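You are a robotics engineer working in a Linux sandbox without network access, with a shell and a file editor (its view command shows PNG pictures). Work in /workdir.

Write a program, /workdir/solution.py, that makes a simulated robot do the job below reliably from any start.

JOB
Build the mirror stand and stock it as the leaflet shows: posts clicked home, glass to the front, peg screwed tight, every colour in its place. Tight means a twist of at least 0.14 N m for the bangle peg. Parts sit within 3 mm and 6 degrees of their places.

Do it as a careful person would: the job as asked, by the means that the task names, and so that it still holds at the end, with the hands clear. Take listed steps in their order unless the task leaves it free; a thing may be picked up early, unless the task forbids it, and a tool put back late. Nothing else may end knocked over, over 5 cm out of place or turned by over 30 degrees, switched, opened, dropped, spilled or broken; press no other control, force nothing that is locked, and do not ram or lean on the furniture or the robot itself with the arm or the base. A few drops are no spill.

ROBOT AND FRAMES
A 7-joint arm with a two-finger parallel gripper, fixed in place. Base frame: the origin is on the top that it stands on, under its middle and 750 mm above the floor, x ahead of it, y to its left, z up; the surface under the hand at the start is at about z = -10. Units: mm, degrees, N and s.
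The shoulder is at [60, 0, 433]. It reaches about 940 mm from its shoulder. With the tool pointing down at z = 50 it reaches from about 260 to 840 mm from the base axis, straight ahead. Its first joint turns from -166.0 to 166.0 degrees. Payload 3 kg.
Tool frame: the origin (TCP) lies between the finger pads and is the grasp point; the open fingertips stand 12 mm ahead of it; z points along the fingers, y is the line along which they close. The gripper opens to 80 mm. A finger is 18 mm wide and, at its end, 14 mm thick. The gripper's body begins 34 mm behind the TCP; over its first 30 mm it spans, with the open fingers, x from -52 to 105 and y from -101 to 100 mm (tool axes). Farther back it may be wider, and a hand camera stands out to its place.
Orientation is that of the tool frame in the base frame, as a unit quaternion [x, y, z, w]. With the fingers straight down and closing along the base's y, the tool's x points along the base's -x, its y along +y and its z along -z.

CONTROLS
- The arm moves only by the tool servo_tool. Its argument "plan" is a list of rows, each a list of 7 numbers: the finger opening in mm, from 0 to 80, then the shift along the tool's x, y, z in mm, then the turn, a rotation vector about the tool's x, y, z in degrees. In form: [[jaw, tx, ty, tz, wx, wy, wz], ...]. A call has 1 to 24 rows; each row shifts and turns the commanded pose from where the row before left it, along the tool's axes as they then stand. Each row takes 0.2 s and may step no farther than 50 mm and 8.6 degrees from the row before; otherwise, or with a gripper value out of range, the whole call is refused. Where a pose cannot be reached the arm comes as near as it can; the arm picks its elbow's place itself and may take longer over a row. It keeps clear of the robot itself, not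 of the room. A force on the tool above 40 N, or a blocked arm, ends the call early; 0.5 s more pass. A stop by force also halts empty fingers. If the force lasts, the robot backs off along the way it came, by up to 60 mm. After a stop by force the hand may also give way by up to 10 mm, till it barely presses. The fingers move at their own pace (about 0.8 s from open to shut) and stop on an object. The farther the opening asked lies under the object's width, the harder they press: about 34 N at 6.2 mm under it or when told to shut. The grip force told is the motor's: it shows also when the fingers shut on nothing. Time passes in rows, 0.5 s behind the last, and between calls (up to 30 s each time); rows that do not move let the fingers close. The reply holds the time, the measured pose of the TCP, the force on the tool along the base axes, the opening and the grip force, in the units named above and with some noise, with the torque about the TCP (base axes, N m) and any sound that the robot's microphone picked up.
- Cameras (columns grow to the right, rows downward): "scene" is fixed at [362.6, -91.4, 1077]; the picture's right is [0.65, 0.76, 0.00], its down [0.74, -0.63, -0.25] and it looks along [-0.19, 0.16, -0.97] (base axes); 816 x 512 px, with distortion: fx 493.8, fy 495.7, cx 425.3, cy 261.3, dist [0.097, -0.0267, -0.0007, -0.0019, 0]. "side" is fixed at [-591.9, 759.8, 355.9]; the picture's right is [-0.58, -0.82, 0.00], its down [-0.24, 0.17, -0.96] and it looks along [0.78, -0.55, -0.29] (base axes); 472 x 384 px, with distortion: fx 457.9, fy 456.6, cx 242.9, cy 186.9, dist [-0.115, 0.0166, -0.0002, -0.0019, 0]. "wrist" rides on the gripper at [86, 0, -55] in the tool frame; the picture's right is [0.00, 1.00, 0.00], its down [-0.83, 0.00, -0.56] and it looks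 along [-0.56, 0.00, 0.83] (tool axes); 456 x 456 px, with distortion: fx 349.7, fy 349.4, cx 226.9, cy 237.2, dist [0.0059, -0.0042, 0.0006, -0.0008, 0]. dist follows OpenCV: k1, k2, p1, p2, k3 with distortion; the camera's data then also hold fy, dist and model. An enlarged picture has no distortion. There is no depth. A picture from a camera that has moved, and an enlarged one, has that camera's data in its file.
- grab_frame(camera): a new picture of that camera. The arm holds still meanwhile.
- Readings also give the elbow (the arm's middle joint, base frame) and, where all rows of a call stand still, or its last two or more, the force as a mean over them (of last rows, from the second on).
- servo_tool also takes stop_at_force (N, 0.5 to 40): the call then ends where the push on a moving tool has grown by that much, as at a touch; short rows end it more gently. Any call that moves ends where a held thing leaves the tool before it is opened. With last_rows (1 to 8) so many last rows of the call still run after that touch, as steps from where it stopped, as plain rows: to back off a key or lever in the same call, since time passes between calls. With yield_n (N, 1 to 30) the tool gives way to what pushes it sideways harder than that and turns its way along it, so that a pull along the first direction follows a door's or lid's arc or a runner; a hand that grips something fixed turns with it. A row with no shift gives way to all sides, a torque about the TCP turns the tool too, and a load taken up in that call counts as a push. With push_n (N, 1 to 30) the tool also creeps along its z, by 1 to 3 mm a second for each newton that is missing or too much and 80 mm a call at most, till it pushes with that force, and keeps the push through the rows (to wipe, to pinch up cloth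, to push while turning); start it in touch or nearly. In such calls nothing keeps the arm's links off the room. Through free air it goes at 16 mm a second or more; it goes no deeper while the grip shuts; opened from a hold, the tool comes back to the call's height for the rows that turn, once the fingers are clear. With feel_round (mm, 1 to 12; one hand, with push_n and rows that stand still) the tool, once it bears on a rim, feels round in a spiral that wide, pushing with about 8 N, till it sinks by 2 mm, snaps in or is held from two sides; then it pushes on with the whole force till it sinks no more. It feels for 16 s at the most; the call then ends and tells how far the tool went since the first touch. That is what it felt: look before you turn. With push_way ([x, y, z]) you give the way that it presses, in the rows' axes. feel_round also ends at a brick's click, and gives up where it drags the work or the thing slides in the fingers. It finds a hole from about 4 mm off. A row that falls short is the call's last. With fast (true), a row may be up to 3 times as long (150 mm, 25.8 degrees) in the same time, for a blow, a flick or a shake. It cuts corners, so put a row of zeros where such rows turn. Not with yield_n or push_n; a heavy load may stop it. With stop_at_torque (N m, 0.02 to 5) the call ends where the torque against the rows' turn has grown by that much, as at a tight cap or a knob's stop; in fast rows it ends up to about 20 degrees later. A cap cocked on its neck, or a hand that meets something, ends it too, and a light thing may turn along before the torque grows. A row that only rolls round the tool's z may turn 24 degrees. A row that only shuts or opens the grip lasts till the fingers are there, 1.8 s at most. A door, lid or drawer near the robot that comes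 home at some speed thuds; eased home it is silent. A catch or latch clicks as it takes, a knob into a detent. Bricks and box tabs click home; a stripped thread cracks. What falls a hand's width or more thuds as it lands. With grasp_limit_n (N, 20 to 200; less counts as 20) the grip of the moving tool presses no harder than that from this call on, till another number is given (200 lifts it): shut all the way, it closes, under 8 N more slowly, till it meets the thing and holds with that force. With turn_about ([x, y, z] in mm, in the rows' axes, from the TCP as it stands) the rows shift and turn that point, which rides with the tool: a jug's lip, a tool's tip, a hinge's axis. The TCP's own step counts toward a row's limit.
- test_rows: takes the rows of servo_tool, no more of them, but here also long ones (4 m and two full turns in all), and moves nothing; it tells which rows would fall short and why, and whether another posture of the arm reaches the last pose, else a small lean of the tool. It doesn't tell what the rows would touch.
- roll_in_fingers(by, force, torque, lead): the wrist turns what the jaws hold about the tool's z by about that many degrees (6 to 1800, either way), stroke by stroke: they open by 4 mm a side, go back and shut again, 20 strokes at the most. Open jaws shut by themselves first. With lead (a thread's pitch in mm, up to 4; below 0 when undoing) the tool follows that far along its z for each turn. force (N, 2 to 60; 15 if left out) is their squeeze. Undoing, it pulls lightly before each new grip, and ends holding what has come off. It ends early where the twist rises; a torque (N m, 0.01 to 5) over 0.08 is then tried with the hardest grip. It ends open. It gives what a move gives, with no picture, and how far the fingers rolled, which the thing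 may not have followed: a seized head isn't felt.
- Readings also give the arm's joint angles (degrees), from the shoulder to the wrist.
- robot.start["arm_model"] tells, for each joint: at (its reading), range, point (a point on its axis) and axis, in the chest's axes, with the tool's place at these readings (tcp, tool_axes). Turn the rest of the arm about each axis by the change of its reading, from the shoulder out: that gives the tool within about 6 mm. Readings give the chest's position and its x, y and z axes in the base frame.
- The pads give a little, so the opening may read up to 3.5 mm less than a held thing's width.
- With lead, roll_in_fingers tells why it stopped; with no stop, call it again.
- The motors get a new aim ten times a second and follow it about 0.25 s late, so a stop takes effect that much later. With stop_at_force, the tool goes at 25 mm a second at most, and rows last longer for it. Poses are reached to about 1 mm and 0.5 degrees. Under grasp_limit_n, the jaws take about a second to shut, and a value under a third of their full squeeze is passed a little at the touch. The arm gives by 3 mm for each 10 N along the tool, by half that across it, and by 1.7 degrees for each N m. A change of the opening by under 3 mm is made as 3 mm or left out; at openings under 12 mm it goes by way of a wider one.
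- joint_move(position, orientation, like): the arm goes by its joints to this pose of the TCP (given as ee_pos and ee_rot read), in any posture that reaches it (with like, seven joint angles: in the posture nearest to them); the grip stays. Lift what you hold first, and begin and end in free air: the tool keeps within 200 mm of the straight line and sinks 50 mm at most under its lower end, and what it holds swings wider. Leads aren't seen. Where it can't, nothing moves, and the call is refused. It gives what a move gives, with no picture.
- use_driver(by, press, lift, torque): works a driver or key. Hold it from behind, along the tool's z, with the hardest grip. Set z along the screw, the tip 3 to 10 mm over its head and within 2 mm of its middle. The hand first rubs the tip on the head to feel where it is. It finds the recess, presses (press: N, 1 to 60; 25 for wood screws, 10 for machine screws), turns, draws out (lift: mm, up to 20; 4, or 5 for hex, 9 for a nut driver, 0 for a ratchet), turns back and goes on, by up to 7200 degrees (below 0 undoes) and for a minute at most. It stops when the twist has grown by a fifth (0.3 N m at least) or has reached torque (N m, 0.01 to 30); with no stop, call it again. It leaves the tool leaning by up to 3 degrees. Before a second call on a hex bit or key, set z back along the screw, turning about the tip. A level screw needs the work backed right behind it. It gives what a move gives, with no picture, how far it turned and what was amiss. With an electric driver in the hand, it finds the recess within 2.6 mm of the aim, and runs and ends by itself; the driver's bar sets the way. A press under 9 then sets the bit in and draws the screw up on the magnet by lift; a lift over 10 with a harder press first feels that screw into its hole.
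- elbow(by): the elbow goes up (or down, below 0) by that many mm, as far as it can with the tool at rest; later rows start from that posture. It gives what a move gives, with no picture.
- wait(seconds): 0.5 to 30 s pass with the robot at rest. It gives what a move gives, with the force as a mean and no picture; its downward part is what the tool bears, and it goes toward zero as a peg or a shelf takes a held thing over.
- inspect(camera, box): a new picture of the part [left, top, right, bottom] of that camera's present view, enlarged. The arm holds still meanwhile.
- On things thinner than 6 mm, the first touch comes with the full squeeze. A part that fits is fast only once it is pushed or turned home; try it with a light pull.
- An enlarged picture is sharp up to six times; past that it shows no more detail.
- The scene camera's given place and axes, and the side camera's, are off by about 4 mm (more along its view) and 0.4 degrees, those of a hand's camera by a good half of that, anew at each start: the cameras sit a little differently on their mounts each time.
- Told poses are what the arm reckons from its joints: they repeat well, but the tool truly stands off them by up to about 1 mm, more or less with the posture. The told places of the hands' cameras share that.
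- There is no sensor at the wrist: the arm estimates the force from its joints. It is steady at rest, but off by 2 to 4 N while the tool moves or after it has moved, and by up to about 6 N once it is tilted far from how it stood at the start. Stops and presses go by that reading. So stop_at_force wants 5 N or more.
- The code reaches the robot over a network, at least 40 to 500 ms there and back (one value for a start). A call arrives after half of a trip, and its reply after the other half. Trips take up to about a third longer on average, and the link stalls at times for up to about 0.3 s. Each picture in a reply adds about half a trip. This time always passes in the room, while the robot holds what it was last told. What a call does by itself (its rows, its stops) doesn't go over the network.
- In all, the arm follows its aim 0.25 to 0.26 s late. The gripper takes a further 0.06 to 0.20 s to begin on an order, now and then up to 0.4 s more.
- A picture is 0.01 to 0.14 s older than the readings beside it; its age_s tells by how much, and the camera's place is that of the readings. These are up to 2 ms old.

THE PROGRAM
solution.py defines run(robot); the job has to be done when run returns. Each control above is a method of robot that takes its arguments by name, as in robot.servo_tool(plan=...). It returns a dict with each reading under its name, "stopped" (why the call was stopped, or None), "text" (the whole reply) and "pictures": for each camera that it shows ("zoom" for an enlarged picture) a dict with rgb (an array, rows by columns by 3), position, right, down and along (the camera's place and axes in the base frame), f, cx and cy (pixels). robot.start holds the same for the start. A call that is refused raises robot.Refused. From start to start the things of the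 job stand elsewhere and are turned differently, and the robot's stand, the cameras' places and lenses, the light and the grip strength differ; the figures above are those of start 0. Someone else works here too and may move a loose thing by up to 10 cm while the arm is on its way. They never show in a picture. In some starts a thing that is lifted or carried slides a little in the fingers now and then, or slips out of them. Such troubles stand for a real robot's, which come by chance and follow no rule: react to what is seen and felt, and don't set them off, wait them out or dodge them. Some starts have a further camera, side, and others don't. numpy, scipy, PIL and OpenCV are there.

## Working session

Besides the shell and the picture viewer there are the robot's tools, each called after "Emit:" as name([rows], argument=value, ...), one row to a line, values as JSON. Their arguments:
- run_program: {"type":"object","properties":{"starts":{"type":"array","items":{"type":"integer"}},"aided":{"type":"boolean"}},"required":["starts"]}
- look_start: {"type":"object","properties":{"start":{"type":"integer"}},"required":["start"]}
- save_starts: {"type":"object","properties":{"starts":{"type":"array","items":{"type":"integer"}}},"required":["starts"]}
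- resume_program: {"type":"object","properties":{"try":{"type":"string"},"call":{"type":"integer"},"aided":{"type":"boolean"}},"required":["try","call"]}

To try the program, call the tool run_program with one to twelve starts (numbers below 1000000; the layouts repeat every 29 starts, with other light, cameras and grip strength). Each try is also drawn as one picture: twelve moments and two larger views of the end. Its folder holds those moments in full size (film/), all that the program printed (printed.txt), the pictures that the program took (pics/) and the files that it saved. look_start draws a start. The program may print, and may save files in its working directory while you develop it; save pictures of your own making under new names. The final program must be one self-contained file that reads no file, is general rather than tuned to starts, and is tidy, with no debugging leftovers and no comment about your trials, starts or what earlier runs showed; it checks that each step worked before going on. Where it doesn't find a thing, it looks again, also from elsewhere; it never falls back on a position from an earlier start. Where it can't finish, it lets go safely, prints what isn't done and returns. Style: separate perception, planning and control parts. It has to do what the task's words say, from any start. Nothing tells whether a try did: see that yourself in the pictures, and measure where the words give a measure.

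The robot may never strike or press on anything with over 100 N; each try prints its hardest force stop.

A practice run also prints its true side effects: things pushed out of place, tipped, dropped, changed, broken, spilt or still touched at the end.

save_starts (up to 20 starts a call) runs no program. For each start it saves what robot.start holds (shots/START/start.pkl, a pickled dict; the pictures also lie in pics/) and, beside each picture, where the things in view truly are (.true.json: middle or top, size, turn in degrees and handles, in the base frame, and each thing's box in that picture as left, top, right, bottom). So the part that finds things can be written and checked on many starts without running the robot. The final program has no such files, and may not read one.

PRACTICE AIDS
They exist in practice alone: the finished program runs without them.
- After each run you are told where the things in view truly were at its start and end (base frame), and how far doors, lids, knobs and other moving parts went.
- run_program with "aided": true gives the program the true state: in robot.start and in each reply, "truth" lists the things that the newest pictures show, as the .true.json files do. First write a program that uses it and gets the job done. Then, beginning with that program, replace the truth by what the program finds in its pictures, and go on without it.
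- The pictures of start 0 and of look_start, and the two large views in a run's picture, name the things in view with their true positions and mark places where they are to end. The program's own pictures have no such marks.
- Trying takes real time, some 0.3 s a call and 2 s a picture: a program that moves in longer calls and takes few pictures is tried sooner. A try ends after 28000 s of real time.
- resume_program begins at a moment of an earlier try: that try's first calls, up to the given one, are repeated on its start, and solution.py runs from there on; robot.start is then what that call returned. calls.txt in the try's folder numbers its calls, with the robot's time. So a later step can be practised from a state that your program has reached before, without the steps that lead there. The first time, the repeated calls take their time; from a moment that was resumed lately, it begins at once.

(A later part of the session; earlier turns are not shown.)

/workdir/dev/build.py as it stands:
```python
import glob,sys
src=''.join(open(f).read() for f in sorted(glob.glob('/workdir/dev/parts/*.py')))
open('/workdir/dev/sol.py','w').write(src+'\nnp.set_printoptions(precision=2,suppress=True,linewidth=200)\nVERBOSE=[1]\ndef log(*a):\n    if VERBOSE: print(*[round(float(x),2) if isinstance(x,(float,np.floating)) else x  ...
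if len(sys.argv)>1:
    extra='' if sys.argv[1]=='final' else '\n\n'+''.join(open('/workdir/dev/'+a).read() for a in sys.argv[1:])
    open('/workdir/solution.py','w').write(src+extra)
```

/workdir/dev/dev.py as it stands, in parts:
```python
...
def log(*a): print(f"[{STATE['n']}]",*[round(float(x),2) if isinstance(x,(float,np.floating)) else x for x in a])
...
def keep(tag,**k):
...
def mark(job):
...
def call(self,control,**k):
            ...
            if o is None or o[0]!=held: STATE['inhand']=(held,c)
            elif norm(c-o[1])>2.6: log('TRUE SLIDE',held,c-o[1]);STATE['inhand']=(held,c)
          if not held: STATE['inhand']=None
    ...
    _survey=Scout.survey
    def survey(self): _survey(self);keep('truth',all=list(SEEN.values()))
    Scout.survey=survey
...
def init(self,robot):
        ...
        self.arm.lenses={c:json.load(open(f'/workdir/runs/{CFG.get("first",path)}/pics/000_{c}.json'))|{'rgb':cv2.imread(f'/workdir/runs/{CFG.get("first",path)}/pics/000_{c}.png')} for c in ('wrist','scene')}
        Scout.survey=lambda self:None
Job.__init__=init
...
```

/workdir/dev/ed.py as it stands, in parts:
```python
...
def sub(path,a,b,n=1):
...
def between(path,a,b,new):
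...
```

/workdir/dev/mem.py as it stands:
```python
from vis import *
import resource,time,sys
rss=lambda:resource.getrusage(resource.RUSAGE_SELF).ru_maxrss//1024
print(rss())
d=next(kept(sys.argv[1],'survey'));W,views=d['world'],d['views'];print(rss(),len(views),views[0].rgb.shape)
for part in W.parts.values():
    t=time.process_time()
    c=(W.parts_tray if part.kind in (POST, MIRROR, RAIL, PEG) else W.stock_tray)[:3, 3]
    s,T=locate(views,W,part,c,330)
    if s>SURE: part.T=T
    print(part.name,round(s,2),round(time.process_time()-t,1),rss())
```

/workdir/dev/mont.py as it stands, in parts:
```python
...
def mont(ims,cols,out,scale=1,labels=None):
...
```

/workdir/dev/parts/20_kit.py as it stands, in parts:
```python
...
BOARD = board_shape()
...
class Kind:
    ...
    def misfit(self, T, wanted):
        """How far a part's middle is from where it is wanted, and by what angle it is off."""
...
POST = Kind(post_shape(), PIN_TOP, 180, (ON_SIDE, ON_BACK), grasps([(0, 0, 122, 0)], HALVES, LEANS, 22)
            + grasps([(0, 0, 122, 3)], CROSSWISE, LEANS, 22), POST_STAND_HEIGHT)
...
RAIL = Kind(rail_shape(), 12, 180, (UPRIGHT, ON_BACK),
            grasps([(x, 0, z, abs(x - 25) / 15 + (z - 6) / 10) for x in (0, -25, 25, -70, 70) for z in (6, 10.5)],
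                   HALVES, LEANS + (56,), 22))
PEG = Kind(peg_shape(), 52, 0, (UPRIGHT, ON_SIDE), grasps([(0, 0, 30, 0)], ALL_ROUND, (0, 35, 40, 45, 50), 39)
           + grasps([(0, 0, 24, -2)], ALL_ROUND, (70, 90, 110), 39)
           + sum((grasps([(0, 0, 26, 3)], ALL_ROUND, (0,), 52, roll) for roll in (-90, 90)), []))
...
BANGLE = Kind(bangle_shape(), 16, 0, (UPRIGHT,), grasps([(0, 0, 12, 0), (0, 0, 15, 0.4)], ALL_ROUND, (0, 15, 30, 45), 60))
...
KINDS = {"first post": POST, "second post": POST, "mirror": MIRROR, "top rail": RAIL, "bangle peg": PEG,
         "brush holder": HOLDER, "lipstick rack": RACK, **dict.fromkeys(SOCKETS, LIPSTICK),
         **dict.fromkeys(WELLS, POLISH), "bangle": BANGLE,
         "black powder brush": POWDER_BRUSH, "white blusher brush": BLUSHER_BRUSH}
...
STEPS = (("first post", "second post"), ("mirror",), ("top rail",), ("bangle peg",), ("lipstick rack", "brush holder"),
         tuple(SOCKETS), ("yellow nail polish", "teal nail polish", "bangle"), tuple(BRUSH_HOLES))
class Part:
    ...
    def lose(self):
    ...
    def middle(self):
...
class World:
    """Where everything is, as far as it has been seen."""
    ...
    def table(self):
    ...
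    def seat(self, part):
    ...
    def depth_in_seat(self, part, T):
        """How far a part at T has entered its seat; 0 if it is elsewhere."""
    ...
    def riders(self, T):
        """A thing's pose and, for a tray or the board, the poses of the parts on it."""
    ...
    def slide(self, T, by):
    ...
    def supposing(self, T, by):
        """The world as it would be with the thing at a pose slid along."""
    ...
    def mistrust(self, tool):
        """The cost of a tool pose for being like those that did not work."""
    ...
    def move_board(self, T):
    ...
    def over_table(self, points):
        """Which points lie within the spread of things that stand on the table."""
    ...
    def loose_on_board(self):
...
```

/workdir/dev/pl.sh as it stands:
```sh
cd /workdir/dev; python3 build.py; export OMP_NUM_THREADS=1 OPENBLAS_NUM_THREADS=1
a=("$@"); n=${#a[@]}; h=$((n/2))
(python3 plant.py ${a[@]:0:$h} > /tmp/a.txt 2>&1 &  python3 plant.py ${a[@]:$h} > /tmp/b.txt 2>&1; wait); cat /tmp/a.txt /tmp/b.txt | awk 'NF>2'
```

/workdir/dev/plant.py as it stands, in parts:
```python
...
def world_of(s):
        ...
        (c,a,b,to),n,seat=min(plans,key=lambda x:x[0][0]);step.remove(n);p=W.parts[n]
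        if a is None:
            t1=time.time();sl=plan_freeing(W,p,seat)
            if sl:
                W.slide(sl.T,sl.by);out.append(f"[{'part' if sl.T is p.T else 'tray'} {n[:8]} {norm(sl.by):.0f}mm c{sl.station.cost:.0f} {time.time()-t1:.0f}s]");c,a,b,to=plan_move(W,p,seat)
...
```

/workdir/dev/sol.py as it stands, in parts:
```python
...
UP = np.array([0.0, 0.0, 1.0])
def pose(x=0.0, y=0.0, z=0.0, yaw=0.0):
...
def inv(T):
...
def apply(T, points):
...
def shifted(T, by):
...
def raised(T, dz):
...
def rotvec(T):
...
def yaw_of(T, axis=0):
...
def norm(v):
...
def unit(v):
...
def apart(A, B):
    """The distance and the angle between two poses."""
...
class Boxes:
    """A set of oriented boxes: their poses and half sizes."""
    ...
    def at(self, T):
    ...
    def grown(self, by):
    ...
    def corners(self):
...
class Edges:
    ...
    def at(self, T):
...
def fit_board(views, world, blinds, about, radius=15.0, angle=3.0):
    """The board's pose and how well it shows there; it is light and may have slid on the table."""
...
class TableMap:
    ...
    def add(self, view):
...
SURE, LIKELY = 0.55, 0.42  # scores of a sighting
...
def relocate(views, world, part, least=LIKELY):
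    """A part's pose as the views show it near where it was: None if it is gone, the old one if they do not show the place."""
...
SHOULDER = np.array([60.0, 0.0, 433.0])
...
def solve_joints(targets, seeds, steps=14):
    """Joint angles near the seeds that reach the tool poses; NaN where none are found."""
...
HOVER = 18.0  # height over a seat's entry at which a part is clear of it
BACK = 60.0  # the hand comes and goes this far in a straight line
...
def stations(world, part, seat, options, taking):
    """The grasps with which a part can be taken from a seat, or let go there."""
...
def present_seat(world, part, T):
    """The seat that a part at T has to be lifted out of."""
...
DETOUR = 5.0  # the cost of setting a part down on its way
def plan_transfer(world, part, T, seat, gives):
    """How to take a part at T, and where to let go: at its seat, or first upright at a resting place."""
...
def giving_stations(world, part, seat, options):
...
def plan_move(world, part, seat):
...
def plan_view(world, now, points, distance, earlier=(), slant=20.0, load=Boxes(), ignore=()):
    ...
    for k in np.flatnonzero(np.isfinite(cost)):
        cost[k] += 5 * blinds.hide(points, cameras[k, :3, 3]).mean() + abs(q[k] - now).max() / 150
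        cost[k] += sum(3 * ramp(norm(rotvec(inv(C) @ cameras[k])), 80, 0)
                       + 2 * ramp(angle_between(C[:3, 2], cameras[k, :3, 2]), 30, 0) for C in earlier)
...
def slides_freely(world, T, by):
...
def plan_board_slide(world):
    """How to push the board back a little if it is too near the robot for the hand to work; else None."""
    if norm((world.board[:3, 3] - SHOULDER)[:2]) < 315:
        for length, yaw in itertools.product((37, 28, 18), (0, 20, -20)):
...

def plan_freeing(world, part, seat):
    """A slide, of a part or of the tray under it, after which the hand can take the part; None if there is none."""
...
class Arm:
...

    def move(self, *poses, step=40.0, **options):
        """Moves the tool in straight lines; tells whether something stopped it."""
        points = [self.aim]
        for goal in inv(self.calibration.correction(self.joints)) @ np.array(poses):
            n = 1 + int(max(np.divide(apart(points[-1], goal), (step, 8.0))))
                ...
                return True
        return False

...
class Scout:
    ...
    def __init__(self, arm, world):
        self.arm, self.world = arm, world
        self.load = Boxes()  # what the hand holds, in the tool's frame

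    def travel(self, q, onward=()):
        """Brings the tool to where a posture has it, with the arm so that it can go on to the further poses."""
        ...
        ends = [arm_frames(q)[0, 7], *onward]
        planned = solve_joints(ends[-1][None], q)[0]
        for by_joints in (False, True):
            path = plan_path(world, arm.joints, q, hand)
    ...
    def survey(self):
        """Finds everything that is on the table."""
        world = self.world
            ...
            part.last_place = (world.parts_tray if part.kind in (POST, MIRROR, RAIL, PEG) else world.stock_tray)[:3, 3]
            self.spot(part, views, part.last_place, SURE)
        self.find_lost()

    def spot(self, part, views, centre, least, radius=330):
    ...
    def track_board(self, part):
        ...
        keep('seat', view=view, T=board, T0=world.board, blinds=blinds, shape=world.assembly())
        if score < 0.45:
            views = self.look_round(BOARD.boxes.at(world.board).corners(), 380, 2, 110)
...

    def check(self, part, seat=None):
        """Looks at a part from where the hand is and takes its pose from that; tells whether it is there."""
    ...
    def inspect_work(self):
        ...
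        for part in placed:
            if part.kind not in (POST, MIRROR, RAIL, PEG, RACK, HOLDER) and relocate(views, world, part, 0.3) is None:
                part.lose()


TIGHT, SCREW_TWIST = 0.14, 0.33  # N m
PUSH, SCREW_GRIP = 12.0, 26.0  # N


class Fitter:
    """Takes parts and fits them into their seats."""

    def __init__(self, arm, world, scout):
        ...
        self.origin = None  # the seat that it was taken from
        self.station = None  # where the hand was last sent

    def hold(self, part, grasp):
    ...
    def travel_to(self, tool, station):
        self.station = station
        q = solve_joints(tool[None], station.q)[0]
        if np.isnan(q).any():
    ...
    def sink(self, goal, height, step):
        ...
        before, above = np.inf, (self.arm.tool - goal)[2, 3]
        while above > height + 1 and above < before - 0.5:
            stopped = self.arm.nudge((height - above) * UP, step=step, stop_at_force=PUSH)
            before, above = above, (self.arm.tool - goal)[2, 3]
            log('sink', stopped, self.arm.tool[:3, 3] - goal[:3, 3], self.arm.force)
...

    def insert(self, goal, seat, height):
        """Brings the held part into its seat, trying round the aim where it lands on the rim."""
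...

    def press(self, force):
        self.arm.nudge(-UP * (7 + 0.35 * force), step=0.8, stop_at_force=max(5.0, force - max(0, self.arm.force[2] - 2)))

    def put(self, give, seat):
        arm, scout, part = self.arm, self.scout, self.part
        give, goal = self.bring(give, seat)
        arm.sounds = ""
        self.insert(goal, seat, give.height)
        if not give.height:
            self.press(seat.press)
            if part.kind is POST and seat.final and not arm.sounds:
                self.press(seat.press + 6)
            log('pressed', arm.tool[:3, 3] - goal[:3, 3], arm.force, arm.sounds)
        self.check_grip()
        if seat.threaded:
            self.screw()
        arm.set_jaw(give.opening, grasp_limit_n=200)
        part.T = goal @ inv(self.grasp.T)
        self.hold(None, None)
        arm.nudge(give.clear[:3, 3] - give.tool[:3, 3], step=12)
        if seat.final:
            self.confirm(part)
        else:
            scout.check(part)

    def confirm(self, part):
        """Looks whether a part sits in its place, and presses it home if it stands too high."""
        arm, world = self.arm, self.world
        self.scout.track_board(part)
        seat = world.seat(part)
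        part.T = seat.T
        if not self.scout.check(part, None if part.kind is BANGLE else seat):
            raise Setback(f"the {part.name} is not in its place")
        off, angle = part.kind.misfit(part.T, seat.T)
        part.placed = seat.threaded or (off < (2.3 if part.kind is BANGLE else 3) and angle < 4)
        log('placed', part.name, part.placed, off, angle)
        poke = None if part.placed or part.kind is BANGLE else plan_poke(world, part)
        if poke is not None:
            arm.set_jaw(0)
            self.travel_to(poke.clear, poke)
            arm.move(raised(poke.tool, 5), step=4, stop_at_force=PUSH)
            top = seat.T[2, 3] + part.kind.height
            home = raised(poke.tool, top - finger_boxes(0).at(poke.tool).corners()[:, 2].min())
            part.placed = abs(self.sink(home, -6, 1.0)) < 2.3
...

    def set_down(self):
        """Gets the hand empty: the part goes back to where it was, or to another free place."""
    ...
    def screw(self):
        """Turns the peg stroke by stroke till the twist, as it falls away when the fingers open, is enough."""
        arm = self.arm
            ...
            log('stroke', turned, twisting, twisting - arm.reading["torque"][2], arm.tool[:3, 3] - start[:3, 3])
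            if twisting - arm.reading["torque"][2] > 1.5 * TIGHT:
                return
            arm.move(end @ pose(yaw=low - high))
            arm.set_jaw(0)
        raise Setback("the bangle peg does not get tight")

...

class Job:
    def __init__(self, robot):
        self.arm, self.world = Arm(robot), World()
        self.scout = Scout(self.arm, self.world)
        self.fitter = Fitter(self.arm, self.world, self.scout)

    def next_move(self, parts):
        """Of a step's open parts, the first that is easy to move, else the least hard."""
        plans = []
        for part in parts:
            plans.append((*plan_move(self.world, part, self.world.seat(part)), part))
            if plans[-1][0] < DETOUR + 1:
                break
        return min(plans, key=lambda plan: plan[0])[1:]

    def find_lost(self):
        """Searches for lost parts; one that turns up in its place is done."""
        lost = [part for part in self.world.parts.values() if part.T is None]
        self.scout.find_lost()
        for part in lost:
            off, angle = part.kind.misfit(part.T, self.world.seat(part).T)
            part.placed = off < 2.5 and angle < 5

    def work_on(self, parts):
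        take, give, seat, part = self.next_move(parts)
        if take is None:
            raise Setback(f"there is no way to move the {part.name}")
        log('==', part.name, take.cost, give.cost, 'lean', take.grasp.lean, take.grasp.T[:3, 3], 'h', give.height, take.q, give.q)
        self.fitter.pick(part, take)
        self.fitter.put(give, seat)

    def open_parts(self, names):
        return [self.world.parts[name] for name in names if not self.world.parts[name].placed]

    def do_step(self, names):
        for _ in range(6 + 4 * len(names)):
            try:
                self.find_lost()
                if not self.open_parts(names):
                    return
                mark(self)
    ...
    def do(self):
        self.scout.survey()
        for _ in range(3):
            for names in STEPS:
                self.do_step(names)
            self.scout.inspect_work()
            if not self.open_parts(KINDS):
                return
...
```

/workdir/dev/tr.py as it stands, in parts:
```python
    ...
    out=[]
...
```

```bash
cd /workdir/dev && cat > d1.py <<'EOF'
from top import *
ims=[];lab=[]
for a in sys.argv[1:]:
    s,n=a.split(':');W=world_of(int(s));p=[p for p in W.parts.values() if n in p.name][0]
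    sl=plan_board_slide(W)
    if sl: W.slide(sl.T,sl.by)
    for st in STEPS:
        for m in st:
            if m!=p.name: q=W.parts[m];q.T=W.seat(q).T;q.placed=True
        if p.name in st: break
    ways=np.outer((1,-1),unit(p.T[:3,2]*(1,1,0))) if p.kind.round else [pose(yaw=a)[:3,0] for a in range(0,360,20)]
    print(a,p.T[:3,2].round(2),(p.middle[2]-W.table).round(),[t['tilt'] for t in truth(int(s)) if n in t['name']])
    for w in ways:
        o=''
        for L in (25,45,65,85,105,130):
            f=slides_freely(W,p.T,L*w)
            with W.supposing(p.T,L*w): t=len(stations(W,p,present_seat(W,p,p.T),p.kind.grasps,True));ot=W.over_table([p.middle])[0]
            o+=f" {'F' if f else '-'}{'O' if ot else '-'}{'S' if f and plan_slide(W,p.T,L*w,p) else '-'}{t:<3}"
        if 'F' in o or p.kind.round: print('  ',w[:2].round(1),o)
    c=p.middle;ims.append(top(W,[p.kind.shape.boxes.at(p.T)],.9,c[0]-180,c[0]+180,c[1]-180,c[1]+180));lab.append(a)
mont(ims,4,'/tmp/a.png',1,lab)
EOF
python3 d1.py 20:black 4:black 25:black 33:black 36:rail 35:rail
```

```text
20:black [-0.93  0.36  0.09] 11.0 [85]
   [-0.9  0.4]  -O-0   -O-0   -O-0   -O-0   -O-0   -O-0  
   [ 0.9 -0.4]  FOS0   -O-0   -O-0   -O-6   -O-12  -O-13 
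4:black [-0.87  0.48  0.09] 11.0 [85]
   [-0.9  0.5]  FOS0   -O-0   -O-0   -O-0   -O-0   -O-0  
   [ 0.9 -0.5]  -O-0   -O-0   -O-0   -O-0   -O-4   -O-13 
25:black [-0.99 -0.12  0.09] 11.0 [85]
   [-1.  -0.1]  -O-0   -O-4   -O-2   -O-0   -O-0   -O-0  
   [1.  0.1]  -O-0   -O-0   -O-0   -O-2   -O-2   -O-6  
33:black [-0.27  0.96  0.09] 12.0 [85]
   [-0.3  1. ]  -O-0   -O-0   -O-0   -O-0   -O-0   -O-0  
   [ 0.3 -1. ]  FOS0   -O-0   -O-0   -O-2   -O-8   -O-15 
36:rail [0. 0. 1.] 13.0 [4]
   [1. 0.]  FOS0   FOS0   FO-0   FO-0   FO-0   -O-3  
   [0.9 0.3]  FOS0   FOS0   FOS0   FOS0   -O-0   -O-0  
   [0.8 0.6]  FOS0   FOS0   FOS0   FOS0   FOS0   FOS0  
   [0.5 0.9]  FOS0   FOS0   -O-0   -O-4   -O-0   -O-5  
   [0.2 1. ]  FOS0   FOS0   -O-0   -O-14  -O-0   -O-3  
   [-0.2  1. ]  FOS0   -O-0   -O-5   -O-0   -O-17  -O-24 
   [-0.5  0.9]  FOS0   -O-0   -O-1   -O-1   -O-21  -O-27 
   [-0.8  0.6]  FOS0   -O-0   -O-0   -O-0   -O-7   -O-20 
   [-0.9  0.3]  FOS0   -O-0   -O-0   -O-3   -O-9   F-S15 
   [-1.  0.]  FOS0   FOS0   FOS0   FOS0   F-S0   F-S0  
   [-0.9 -0.3]  FOS0   FOS0   FOS0   FO-0   F--0   F--0  
   [-0.8 -0.6]  FOS0   FO-0   FO-0   FO-0   FO-0   F--0  
   [-0.5 -0.9]  FOS0   FO-0   FO-0   FO-0   FO-0   FO-0  
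   [-0.2 -1. ]  FOS0   FO-0   FO-0   FO-0   -O-0   -O-0  
   [ 0.2 -1. ]  FOS0   FO-0   FO-0   -O-0   -O-0   -O-0  
   [ 0.5 -0.9]  FOS0   FO-0   -O-0   -O-0   -O-0   -O-0  
   [ 0.8 -0.6]  FOS0   FO-0   -O-0   -O-0   -O-0   -O-0  
   [ 0.9 -0.3]  FOS0   FOS0   -O-0   -O-0   -O-0   -O-0  
35:rail [0. 0. 1.] 6.0 [0]
   [1. 0.]  FOS2   FOS0   -O-0   -O-0   -O-0   -O-0  
   [-0.8  0.6]  FOS0   -O-0   -O-0   -O-0   -O-8   ---24 
   [-0.9  0.3]  FOS0   FOS0   FOS0   FOS0   FOS0   F-S0  
   [-1.  0.]  FOS0   FOS0   FOS0   FOS0   FOS0   FOS0  
   [-0.9 -0.3]  FOS0   FOS0   FOS0   FOS0   FO-0   FO-0  
   [-0.8 -0.6]  FOS0   FOS0   FO-0   FO-0   FO-0   FO-0  
   [-0.5 -0.9]  FOS0   FO-0   FO-0   FO-0   FO-0   -O-0  
   [-0.2 -1. ]  FOS0   FO-0   FO-0   FO-0   FO-0   -O-0  
   [ 0.2 -1. ]  FOS0   FO-0   FO-0   FO-0   FO-0   -O-0  
   [ 0.5 -0.9]  FOS0   FO-0   FO-0   FO-2   FO-3   FO-3  
   [ 0.8 -0.6]  FOS0   FOS0   FO-2   -O-3   -O-4   -O-3  
   [ 0.9 -0.3]  FOS0   FOS0   FOS0   -O-0   -O-0   -O-0  
```

```bash
cd /workdir/dev && python3 - <<'EOF'
from ed import *
between('54','def plan_freeing',None,'''def free_shifts(world, T, ways=tuple(pose(yaw=a)[:3, 0] for a in range(0, 360, 20))):
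    """For one length after another, the shifts by which the thing at a pose has room to slide."""
    for length in (30, 45, 65, 85, 105, 130):
        yield [length * way for way in ways if slides_freely(world, T, length * way)]


def freeing_slides(world, part, gives, trays):
    """Slides, of a part or of a tray with it, after which the hand can take the part; short ones come first."""
    def cost_after(T, by):
        with world.supposing(T, by):
            safe = T is not part.T or world.over_table([part.middle])[0]
            return plan_transfer(world, part, part.T, None, gives)[0][0] if safe else np.inf

    movers = [(tray, free_shifts(world, tray)) for tray in trays]
    if part.kind.round and part.T[2, 2] < 0.5:
        movers.append((part.T, free_shifts(world, part.T, np.outer((1, -1), unit(part.T[:3, 2] * (1, 1, 0))))))
    elif np.ptp(part.kind.shape.boxes.at(part.T).corners()[:, 2]) < 50 and not (trays and part.kind is RAIL):
        movers.append((part.T, free_shifts(world, part.T)))
    for shifts in zip(*(shifts for _, shifts in movers)):
        options = [(cost_after(T, by), T, by) for (T, _), some in zip(movers, shifts) for by in some]
        for cost, T, by in sorted(options, key=lambda option: option[0]):
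            if np.isfinite(cost) and np.isfinite(cost_after(T, by - 12 * unit(by))):
                yield from filter(None, [plan_slide(world, T, by, part if T is part.T else None)])


def plan_freeing(world, part):
    """The next slide that helps the hand to get at a part; a tray may have to make way first.  None if none does."""
    gives = giving_stations(world, part, world.seat(part), part.kind.grasps)
    tray = min(world.parts_tray, world.stock_tray, key=lambda T: apart(T, part.T)[0])
    on_tray = any(T is part.T for T in world.riders(tray))
    slide = next(freeing_slides(world, part, gives, [tray] * on_tray), None) if gives else None
    if slide or on_tray or not gives:
        return slide
    with world.supposing(tray, 2000 * UP):
        wishes = [wish.by for wish in itertools.islice(freeing_slides(world, part, gives, []), 6)]
    for by in itertools.chain.from_iterable(free_shifts(world, tray)):
        with world.supposing(tray, by - 8 * unit(by)):
            helps = (any(slides_freely(world, part.T, wish) for wish in wishes)
                     and any(freeing_slides(world, part, gives, [])))
        if helps and (slide := plan_slide(world, tray, by)):
            return slide
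    return None
''')
s=open('/workdir/dev/plant.py').read()
s=s.replace("        if a is None:\n            t1=time.time();sl=plan_freeing(W,p,seat)\n","        for _ in range(3):\n            if a: break\n            t1=time.time();sl=plan_freeing(W,p)\n            if not sl: break\n")
open('/workdir/dev/plant.py','w').write(s)
EOF
bash pl.sh 13 14 22 35 36 7 20 4 25 28 33 19
```

```text
13 10 [tray top rail 65mm c0 1s] top rail:9/l50
14 10 [tray top rail 105mm c0 3s] bangle:7/l15
22 10 [tray top rail 85mm c0 1s] black po:12/l90/RE
35 17 B37/0 [tray top rail 30mm c0 6s] [part top rail 45mm c1 1s] top rail:6/l7
36 17 B37/0 [tray top rail 30mm c0 6s] [part top rail 65mm c1 1s] top rail:6/l22
7 14 B37/0 [part top rail 30mm c1 1s] orange l:13/l50/RE black po:8/l90
20 44 [tray bangle p 85mm c0 21s] bangle p:11/l40/RE [tray black po 30mm c0 5s] [part black po 105mm c1 2s]
4 21 B18/0 lipstick:6/l0 [tray black po 30mm c0 6s] [part black po 85mm c1 2s]
25 18 bangle p:10/l40/RE lipstick:6/l5 [tray black po 30mm c0 6s]
28 19 B37/0 brush ho:6/l30 [tray black po 45mm c0 6s]
33 26 B18/0 [tray black po 30mm c0 8s] [part black po 45mm c0 2s]
19 21 B37/0 lipstick:7/l0 [tray black po 45mm c0 7s] black po:6/l90
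```

```bash
cd /workdir/dev && python3 - <<'EOF'
from ed import *
between('64','    def insert(self','    def press(self','''    def insert(self, goal, seat, height, offsets):
        """Brings the held part into its seat, trying round the aim where it lands on the rim; tells whether it went in."""
        arm, foot = self.arm, inv(self.grasp.T)[:3, 3]
        for offset in apply(pose(yaw=yaw_of(goal, 1) - 90), offsets):
            arm.move(raised(goal, seat.entry + 8) @ pose(yaw=-0.8 * np.sign(yaw_of(inv(goal) @ arm.tool))))
            arm.move(raised(goal, seat.entry + 6))
            lean = (goal - arm.tool)[:3, :3] @ foot * (1, 1, 0)
            arm.move(shifted(goal, offset + lean + (seat.entry + 3) * UP))
            log('above', arm.tool[:3, 3] - goal[:3, 3] - lean, rotvec(arm.tool @ inv(goal)), arm.force)
            inside = max(height, seat.entry - 7)
            if self.sink(goal, inside, 1.3) < max(inside + 1.5, seat.entry - 4):
                self.sink(goal, max(height, min(inside, 3)), 2.5)
                return True
        arm.move(raised(goal, seat.entry + HOVER))
        return False

''')
sub('64','''        while above > height + 1 and above < before - 0.5:
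''','''        while above > height + 1 and above < before - 0.5:
            self.check_grip()
''')
sub('64','''PUSH, SCREW_GRIP = 12.0, 26.0  # N
''','''PUSH, SCREW_GRIP = 12.0, 26.0  # N
RING = np.array([pose(yaw=a)[:3, 0] for a in (0, 180, 60, 240, 120, 300)])
PROBES = (np.vstack([(0, 0, 0), 1.3 * RING]),  # level offsets at which a seat is tried; x runs along the pads
          np.vstack([(0, 0, 0), 2.6 * RING[:2], 4.4 * RING[:2], 2.6 * RING[2:], 6.2 * RING[:2]]))
''')
between('64','    def put(self','    def set_down(self','''    def put(self, give, seat):
        arm, part = self.arm, self.part
        for offsets in PROBES:
            give, goal = self.bring(give, seat)
            arm.sounds = ""
            if self.insert(goal, seat, give.height, offsets):
                break
        else:
            raise Setback(f"the {part.name} does not go into its place")
        if not give.height:
            self.press(seat.press)
            if part.kind is POST and seat.final and not arm.sounds:
                self.press(seat.press + 6)
            log('pressed', arm.tool[:3, 3] - goal[:3, 3], arm.force, arm.sounds)
        self.check_grip()
        fast = self.screw() if seat.threaded else part.kind is not POST or bool(arm.sounds)
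        arm.set_jaw(give.opening, grasp_limit_n=200)
        part.T = goal @ inv(self.grasp.T)
        self.hold(None, None)
        arm.nudge(give.clear[:3, 3] - give.tool[:3, 3], step=12)
        if seat.final:
            self.confirm(part, fast)
        else:
            self.scout.check(part)

    def confirm(self, part, fast):
        """Looks whether a part sits in its place; it is done if it has also been made fast."""
        self.scout.track_board(part)
        seat = self.world.seat(part)
        part.T = seat.T
        if not self.scout.check(part, None if part.kind is BANGLE else seat):
            raise Setback(f"the {part.name} is not in its place")
        off, angle = part.kind.misfit(part.T, seat.T)
        part.placed = fast and (seat.threaded or (off < (2.3 if part.kind is BANGLE else 3) and angle < 4))
        log('placed', part.name, part.placed, off, angle)
        if part.placed:
            part.T = seat.T

    def stand_on(self, station):
        """Brings the fingertips down on a top."""
        self.travel_to(station.clear, station)
        self.arm.set_jaw(station.opening)
        self.arm.move(raised(station.tool, 5), step=4, stop_at_force=PUSH)
        self.arm.nudge(-12 * UP, step=1, stop_at_force=7)

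    def press_home(self, part):
        """Presses on a part that has entered its seat; it is done if its top is then where it belongs."""
        arm, seat, top = self.arm, self.world.seat(part), (0, 0, part.kind.height)
        station = plan_press(self.world, apply(part.T, [top]))
        if station is not None:
            self.stand_on(station)
            home = raised(station.tool, (seat.T - part.T)[2, 3])
            self.sink(home, 1, 1.0)
            self.press(seat.press)
            log('pressed home', (arm.tool - home)[2, 3])
            if abs(arm.tool - home)[2, 3] < 2.4:
                part.T, part.placed = seat.T, True
            arm.move(station.clear, step=12)

    def screw_home(self, part):
        """Takes hold of the peg where it stands on its stud and screws it tight."""
        arm, seat = self.arm, self.world.seat(part)
        station = min(giving_stations(self.world, part, seat, part.kind.grasps), key=lambda s: s.cost, default=None)
        if station is not None:
            self.travel_to(station.clear, station)
            arm.set_jaw(56)
            arm.move(raised(station.tool, 2), step=4, stop_at_force=PUSH)
            arm.set_jaw(0)
            fast = self.screw()
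            arm.set_jaw(56, grasp_limit_n=200)
            arm.nudge(UP * BACK, step=12)
            self.confirm(part, fast)

    def slide(self, slide):
        """Slides a thing along under the fingertips and looks where it is then; gives the shift that it made."""
        arm, station, before = self.arm, slide.station, slide.T[:3, 3].copy()
        self.stand_on(station)
        arm.nudge(slide.by, step=3, push_n=16 if station.opening else 7, settle=5)
        log('slid', (arm.tool - station.tool)[:3, 3], slide.by, arm.force)
        self.world.slide(slide.T, (arm.tool - station.tool)[:3, 3] * (1, 1, 0))
        arm.nudge(8 * UP)
        arm.nudge(station.clear[:3, 3] - station.tool[:3, 3], step=12)
        if slide.T is self.world.board:
            self.scout.find_board()
        else:
            self.scout.review(self.scout.look_over(slide.T[:3, 3]))
        return slide.T[:3, 3] - before

''')
sub('64','''        """Turns the peg stroke by stroke till the twist, as it falls away when the fingers open, is enough."""''','''        """Turns the peg stroke by stroke; tells whether the twist, as it falls away when the fingers open, got enough."""''')
sub('64','''> 1.5 * TIGHT:
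                return
''','''> 1.5 * TIGHT:
                return True
''')
sub('64','''        raise Setback("the bangle peg does not get tight")''','''        return False''')
sub('60','''    def move(self, *poses, step=40.0, **options):
        """Moves the tool in straight lines; tells whether something stopped it."""
        points = [self.aim]
''','''    def move(self, *poses, step=40.0, settle=0, **options):
        """Moves the tool in straight lines, after some rows at rest; tells whether something stopped it."""
        points = [self.aim] * (1 + settle)
''')
between('62','        if score < 0.45:','    def check(self','''        if score > 0.45:
            world.move_board(board)
        else:
            self.find_board()

    def find_board(self):
        """Brings the board's pose up to date by wide views, even if it has slid far."""
        world = self.world
        views = self.look_round(BOARD.boxes.at(world.board).corners(), 340, 3, 110)
        board, score = fit_board(views, world, world.loose_on_board().grown(1.0), world.board[:3, 3], 120, 36)
        log('board again', score, board[:3, 3] - world.board[:3, 3], yaw_of(inv(world.board) @ board))
        if score > 0.4:
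            world.move_board(board)

''')
between('70','class Job:',None,'''class Job:
    def __init__(self, robot):
        self.arm, self.world = Arm(robot), World()
        self.scout = Scout(self.arm, self.world)
        self.fitter = Fitter(self.arm, self.world, self.scout)
        self.slides = []  # the poses of the things that were slid, with their shifts
        self.pressed = set()  # the parts that have been pressed home in vain since they were last taken

    def next_move(self, parts):
        """Of a step's open parts, the first that is easy to move, else the least hard."""
        plans = []
        for part in parts:
            plans.append((*plan_move(self.world, part, self.world.seat(part)), part))
            if plans[-1][0] < DETOUR + 1:
                break
        return min(plans, key=lambda plan: plan[0])[1:]

    def free_one(self, parts):
        slide = next(filter(None, (plan_freeing(self.world, part) for part in parts)), None)
        if slide is None:
            raise Setback(f"there is no way to move the {parts[0].name}")
        log('== slide', slide.T[:3, 3], slide.by)
        self.slides.append((slide.T, self.fitter.slide(slide)))

    def work_on(self, parts):
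        for part in parts:
            if self.world.depth_in_seat(part, part.T) and part.kind is PEG:
                return self.fitter.screw_home(part)
            if self.world.depth_in_seat(part, part.T) and part.kind is not BANGLE and part not in self.pressed:
                self.pressed.add(part)
                return self.fitter.press_home(part)
        take, give, seat, part = self.next_move(parts)
        if take is None:
            return self.free_one(parts)
        log('==', part.name, take.cost, give.cost, 'lean', take.grasp.lean, take.grasp.T[:3, 3], 'h', give.height, take.q, give.q)
        self.pressed.discard(part)
        self.fitter.pick(part, take)
        return self.fitter.put(give, seat)

    def open_parts(self, names):
        return [self.world.parts[name] for name in names if not self.world.parts[name].placed]

    def advance(self, names):
        """Does the next thing that a step needs; tells whether there was nothing left."""
        self.scout.find_lost()
        parts = self.open_parts(names)
        if parts:
            mark(self)
            self.work_on(parts)
        return not parts

    def make_room(self):
        slide = plan_board_slide(self.world)
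        if slide:
            self.fitter.slide(slide)
        return True

    def put_trays_back(self):
        """Slides a tray back that was slid aside; tells whether none is left that can be."""
        for tray in (self.world.parts_tray, self.world.stock_tray):
            back = -sum((by for T, by in self.slides if T is tray), np.zeros(3))
            for by in np.outer((0.95, 0.8, 0.65, 0.5), back) if norm(back) > 25 else ():
                if slides_freely(self.world, tray, by) and (slide := plan_slide(self.world, tray, by)):
                    self.slides.append((tray, self.fitter.slide(slide)))
                    return False
        return True

    def persist(self, tries, action, *arguments):
        """Repeats an action till it tells that it is through, recovering from setbacks."""
        for _ in range(tries):
            try:
                if action(*arguments):
                    return True
            except Setback as setback:
                print("Setback:", setback)
                self.recover(setback)
        return False

    def recover(self, setback):
        """Gets the hand empty, and keeps in mind where things went wrong."""
        fitter = self.fitter
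        if not fitter.has_dropped() and self.scout.target is not None and not isinstance(setback, Moved):
            self.world.mishaps.append(self.scout.target)
        if fitter.part is not None:
            fitter.set_down()

    def do(self):
        if not self.persist(3, self.scout.survey):
            raise Setback("not all things on the table could be made out")
        self.persist(2, self.make_room)
        for _ in range(3):
            for names in STEPS:
                if not self.persist(10 + 5 * len(names), self.advance, names):
                    raise Setback("a step does not work out")
            self.persist(6, self.put_trays_back)
            self.persist(3, self.scout.inspect_work)
            if not self.open_parts(KINDS):
                return


def run(robot):
    job = Job(robot)
    try:
        job.do()
    except Setback as setback:
        print("Stopping:", setback)
        job.persist(6, job.put_trays_back)
    left = [part.name for part in job.open_parts(KINDS)]
    print("Not done: " + ", ".join(left) if left else "The mirror stand is built and stocked.")
''')
sub('64','''        self.station = None  # where the hand was last sent
''','')
sub('64','''        self.station = station
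        q = solve''','''        self.scout.target = station.tool
        q = solve''')
sub('62','''        self.load = Boxes()  # what the hand holds, in the tool's frame
''','''        self.load = Boxes()  # what the hand holds, in the tool's frame
        self.target = None  # where the tool was last sent
''')
sub('62','''        planned = solve_joints(ends[-1][None], q)[0]
''','''        self.target, planned = ends[-1], solve_joints(ends[-1][None], q)[0]
''')
sub('52','''abs(q[k] - now).max() / 150
''','''abs(q[k] - now).max() / 150 + world.mistrust(tools[k])
''')
sub('62','''            self.spot(part, views, part.last_place, SURE)
        self.find_lost()
''','''            self.spot(part, views, part.last_place, SURE)
        return True
''')
sub('62','''        """Finds everything that is on the table."""''','''        """Finds the board, the leaflet, the trays and the parts that show plainly."""''')
sub('62','''relocate(views, world, part, 0.3) is None:
                part.lose()
''','''relocate(views, world, part, 0.3) is None:
                part.lose()
        return True
''')
sub('54','''    if norm((world.board[:3, 3] - SHOULDER)[:2]) < 315:''','''    if norm((world.board[:3, 3] - SHOULDER)[:2]) < 315 and apart(world.board, world.room)[0] < 5:''')
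sub('/workdir/dev/dev.py',"def survey(self): _survey(self);keep('truth',all=list(SEEN.values()))","def survey(self): _survey(self);keep('truth',all=list(SEEN.values()));return True")
sub('/workdir/dev/dev.py',"Scout.survey=lambda self:None","Scout.survey=lambda self:True;self.world.room=self.world.room.copy()")
sub('/workdir/dev/dev.py',"elif norm(c-o[1])>2.6:","elif norm(c-o[1])>2.6 and self.jaw==0:")
EOF
echo '{"aided":1,"setbacks":5}' > cfg.json; python3 build.py dev.py; python3 build.py; python3 mem.py 27.12 | tail -3
```

```text
bangle 0.78 1.7 331
black powder brush 0.79 8.9 331
white blusher brush 0.61 0.3 331
```

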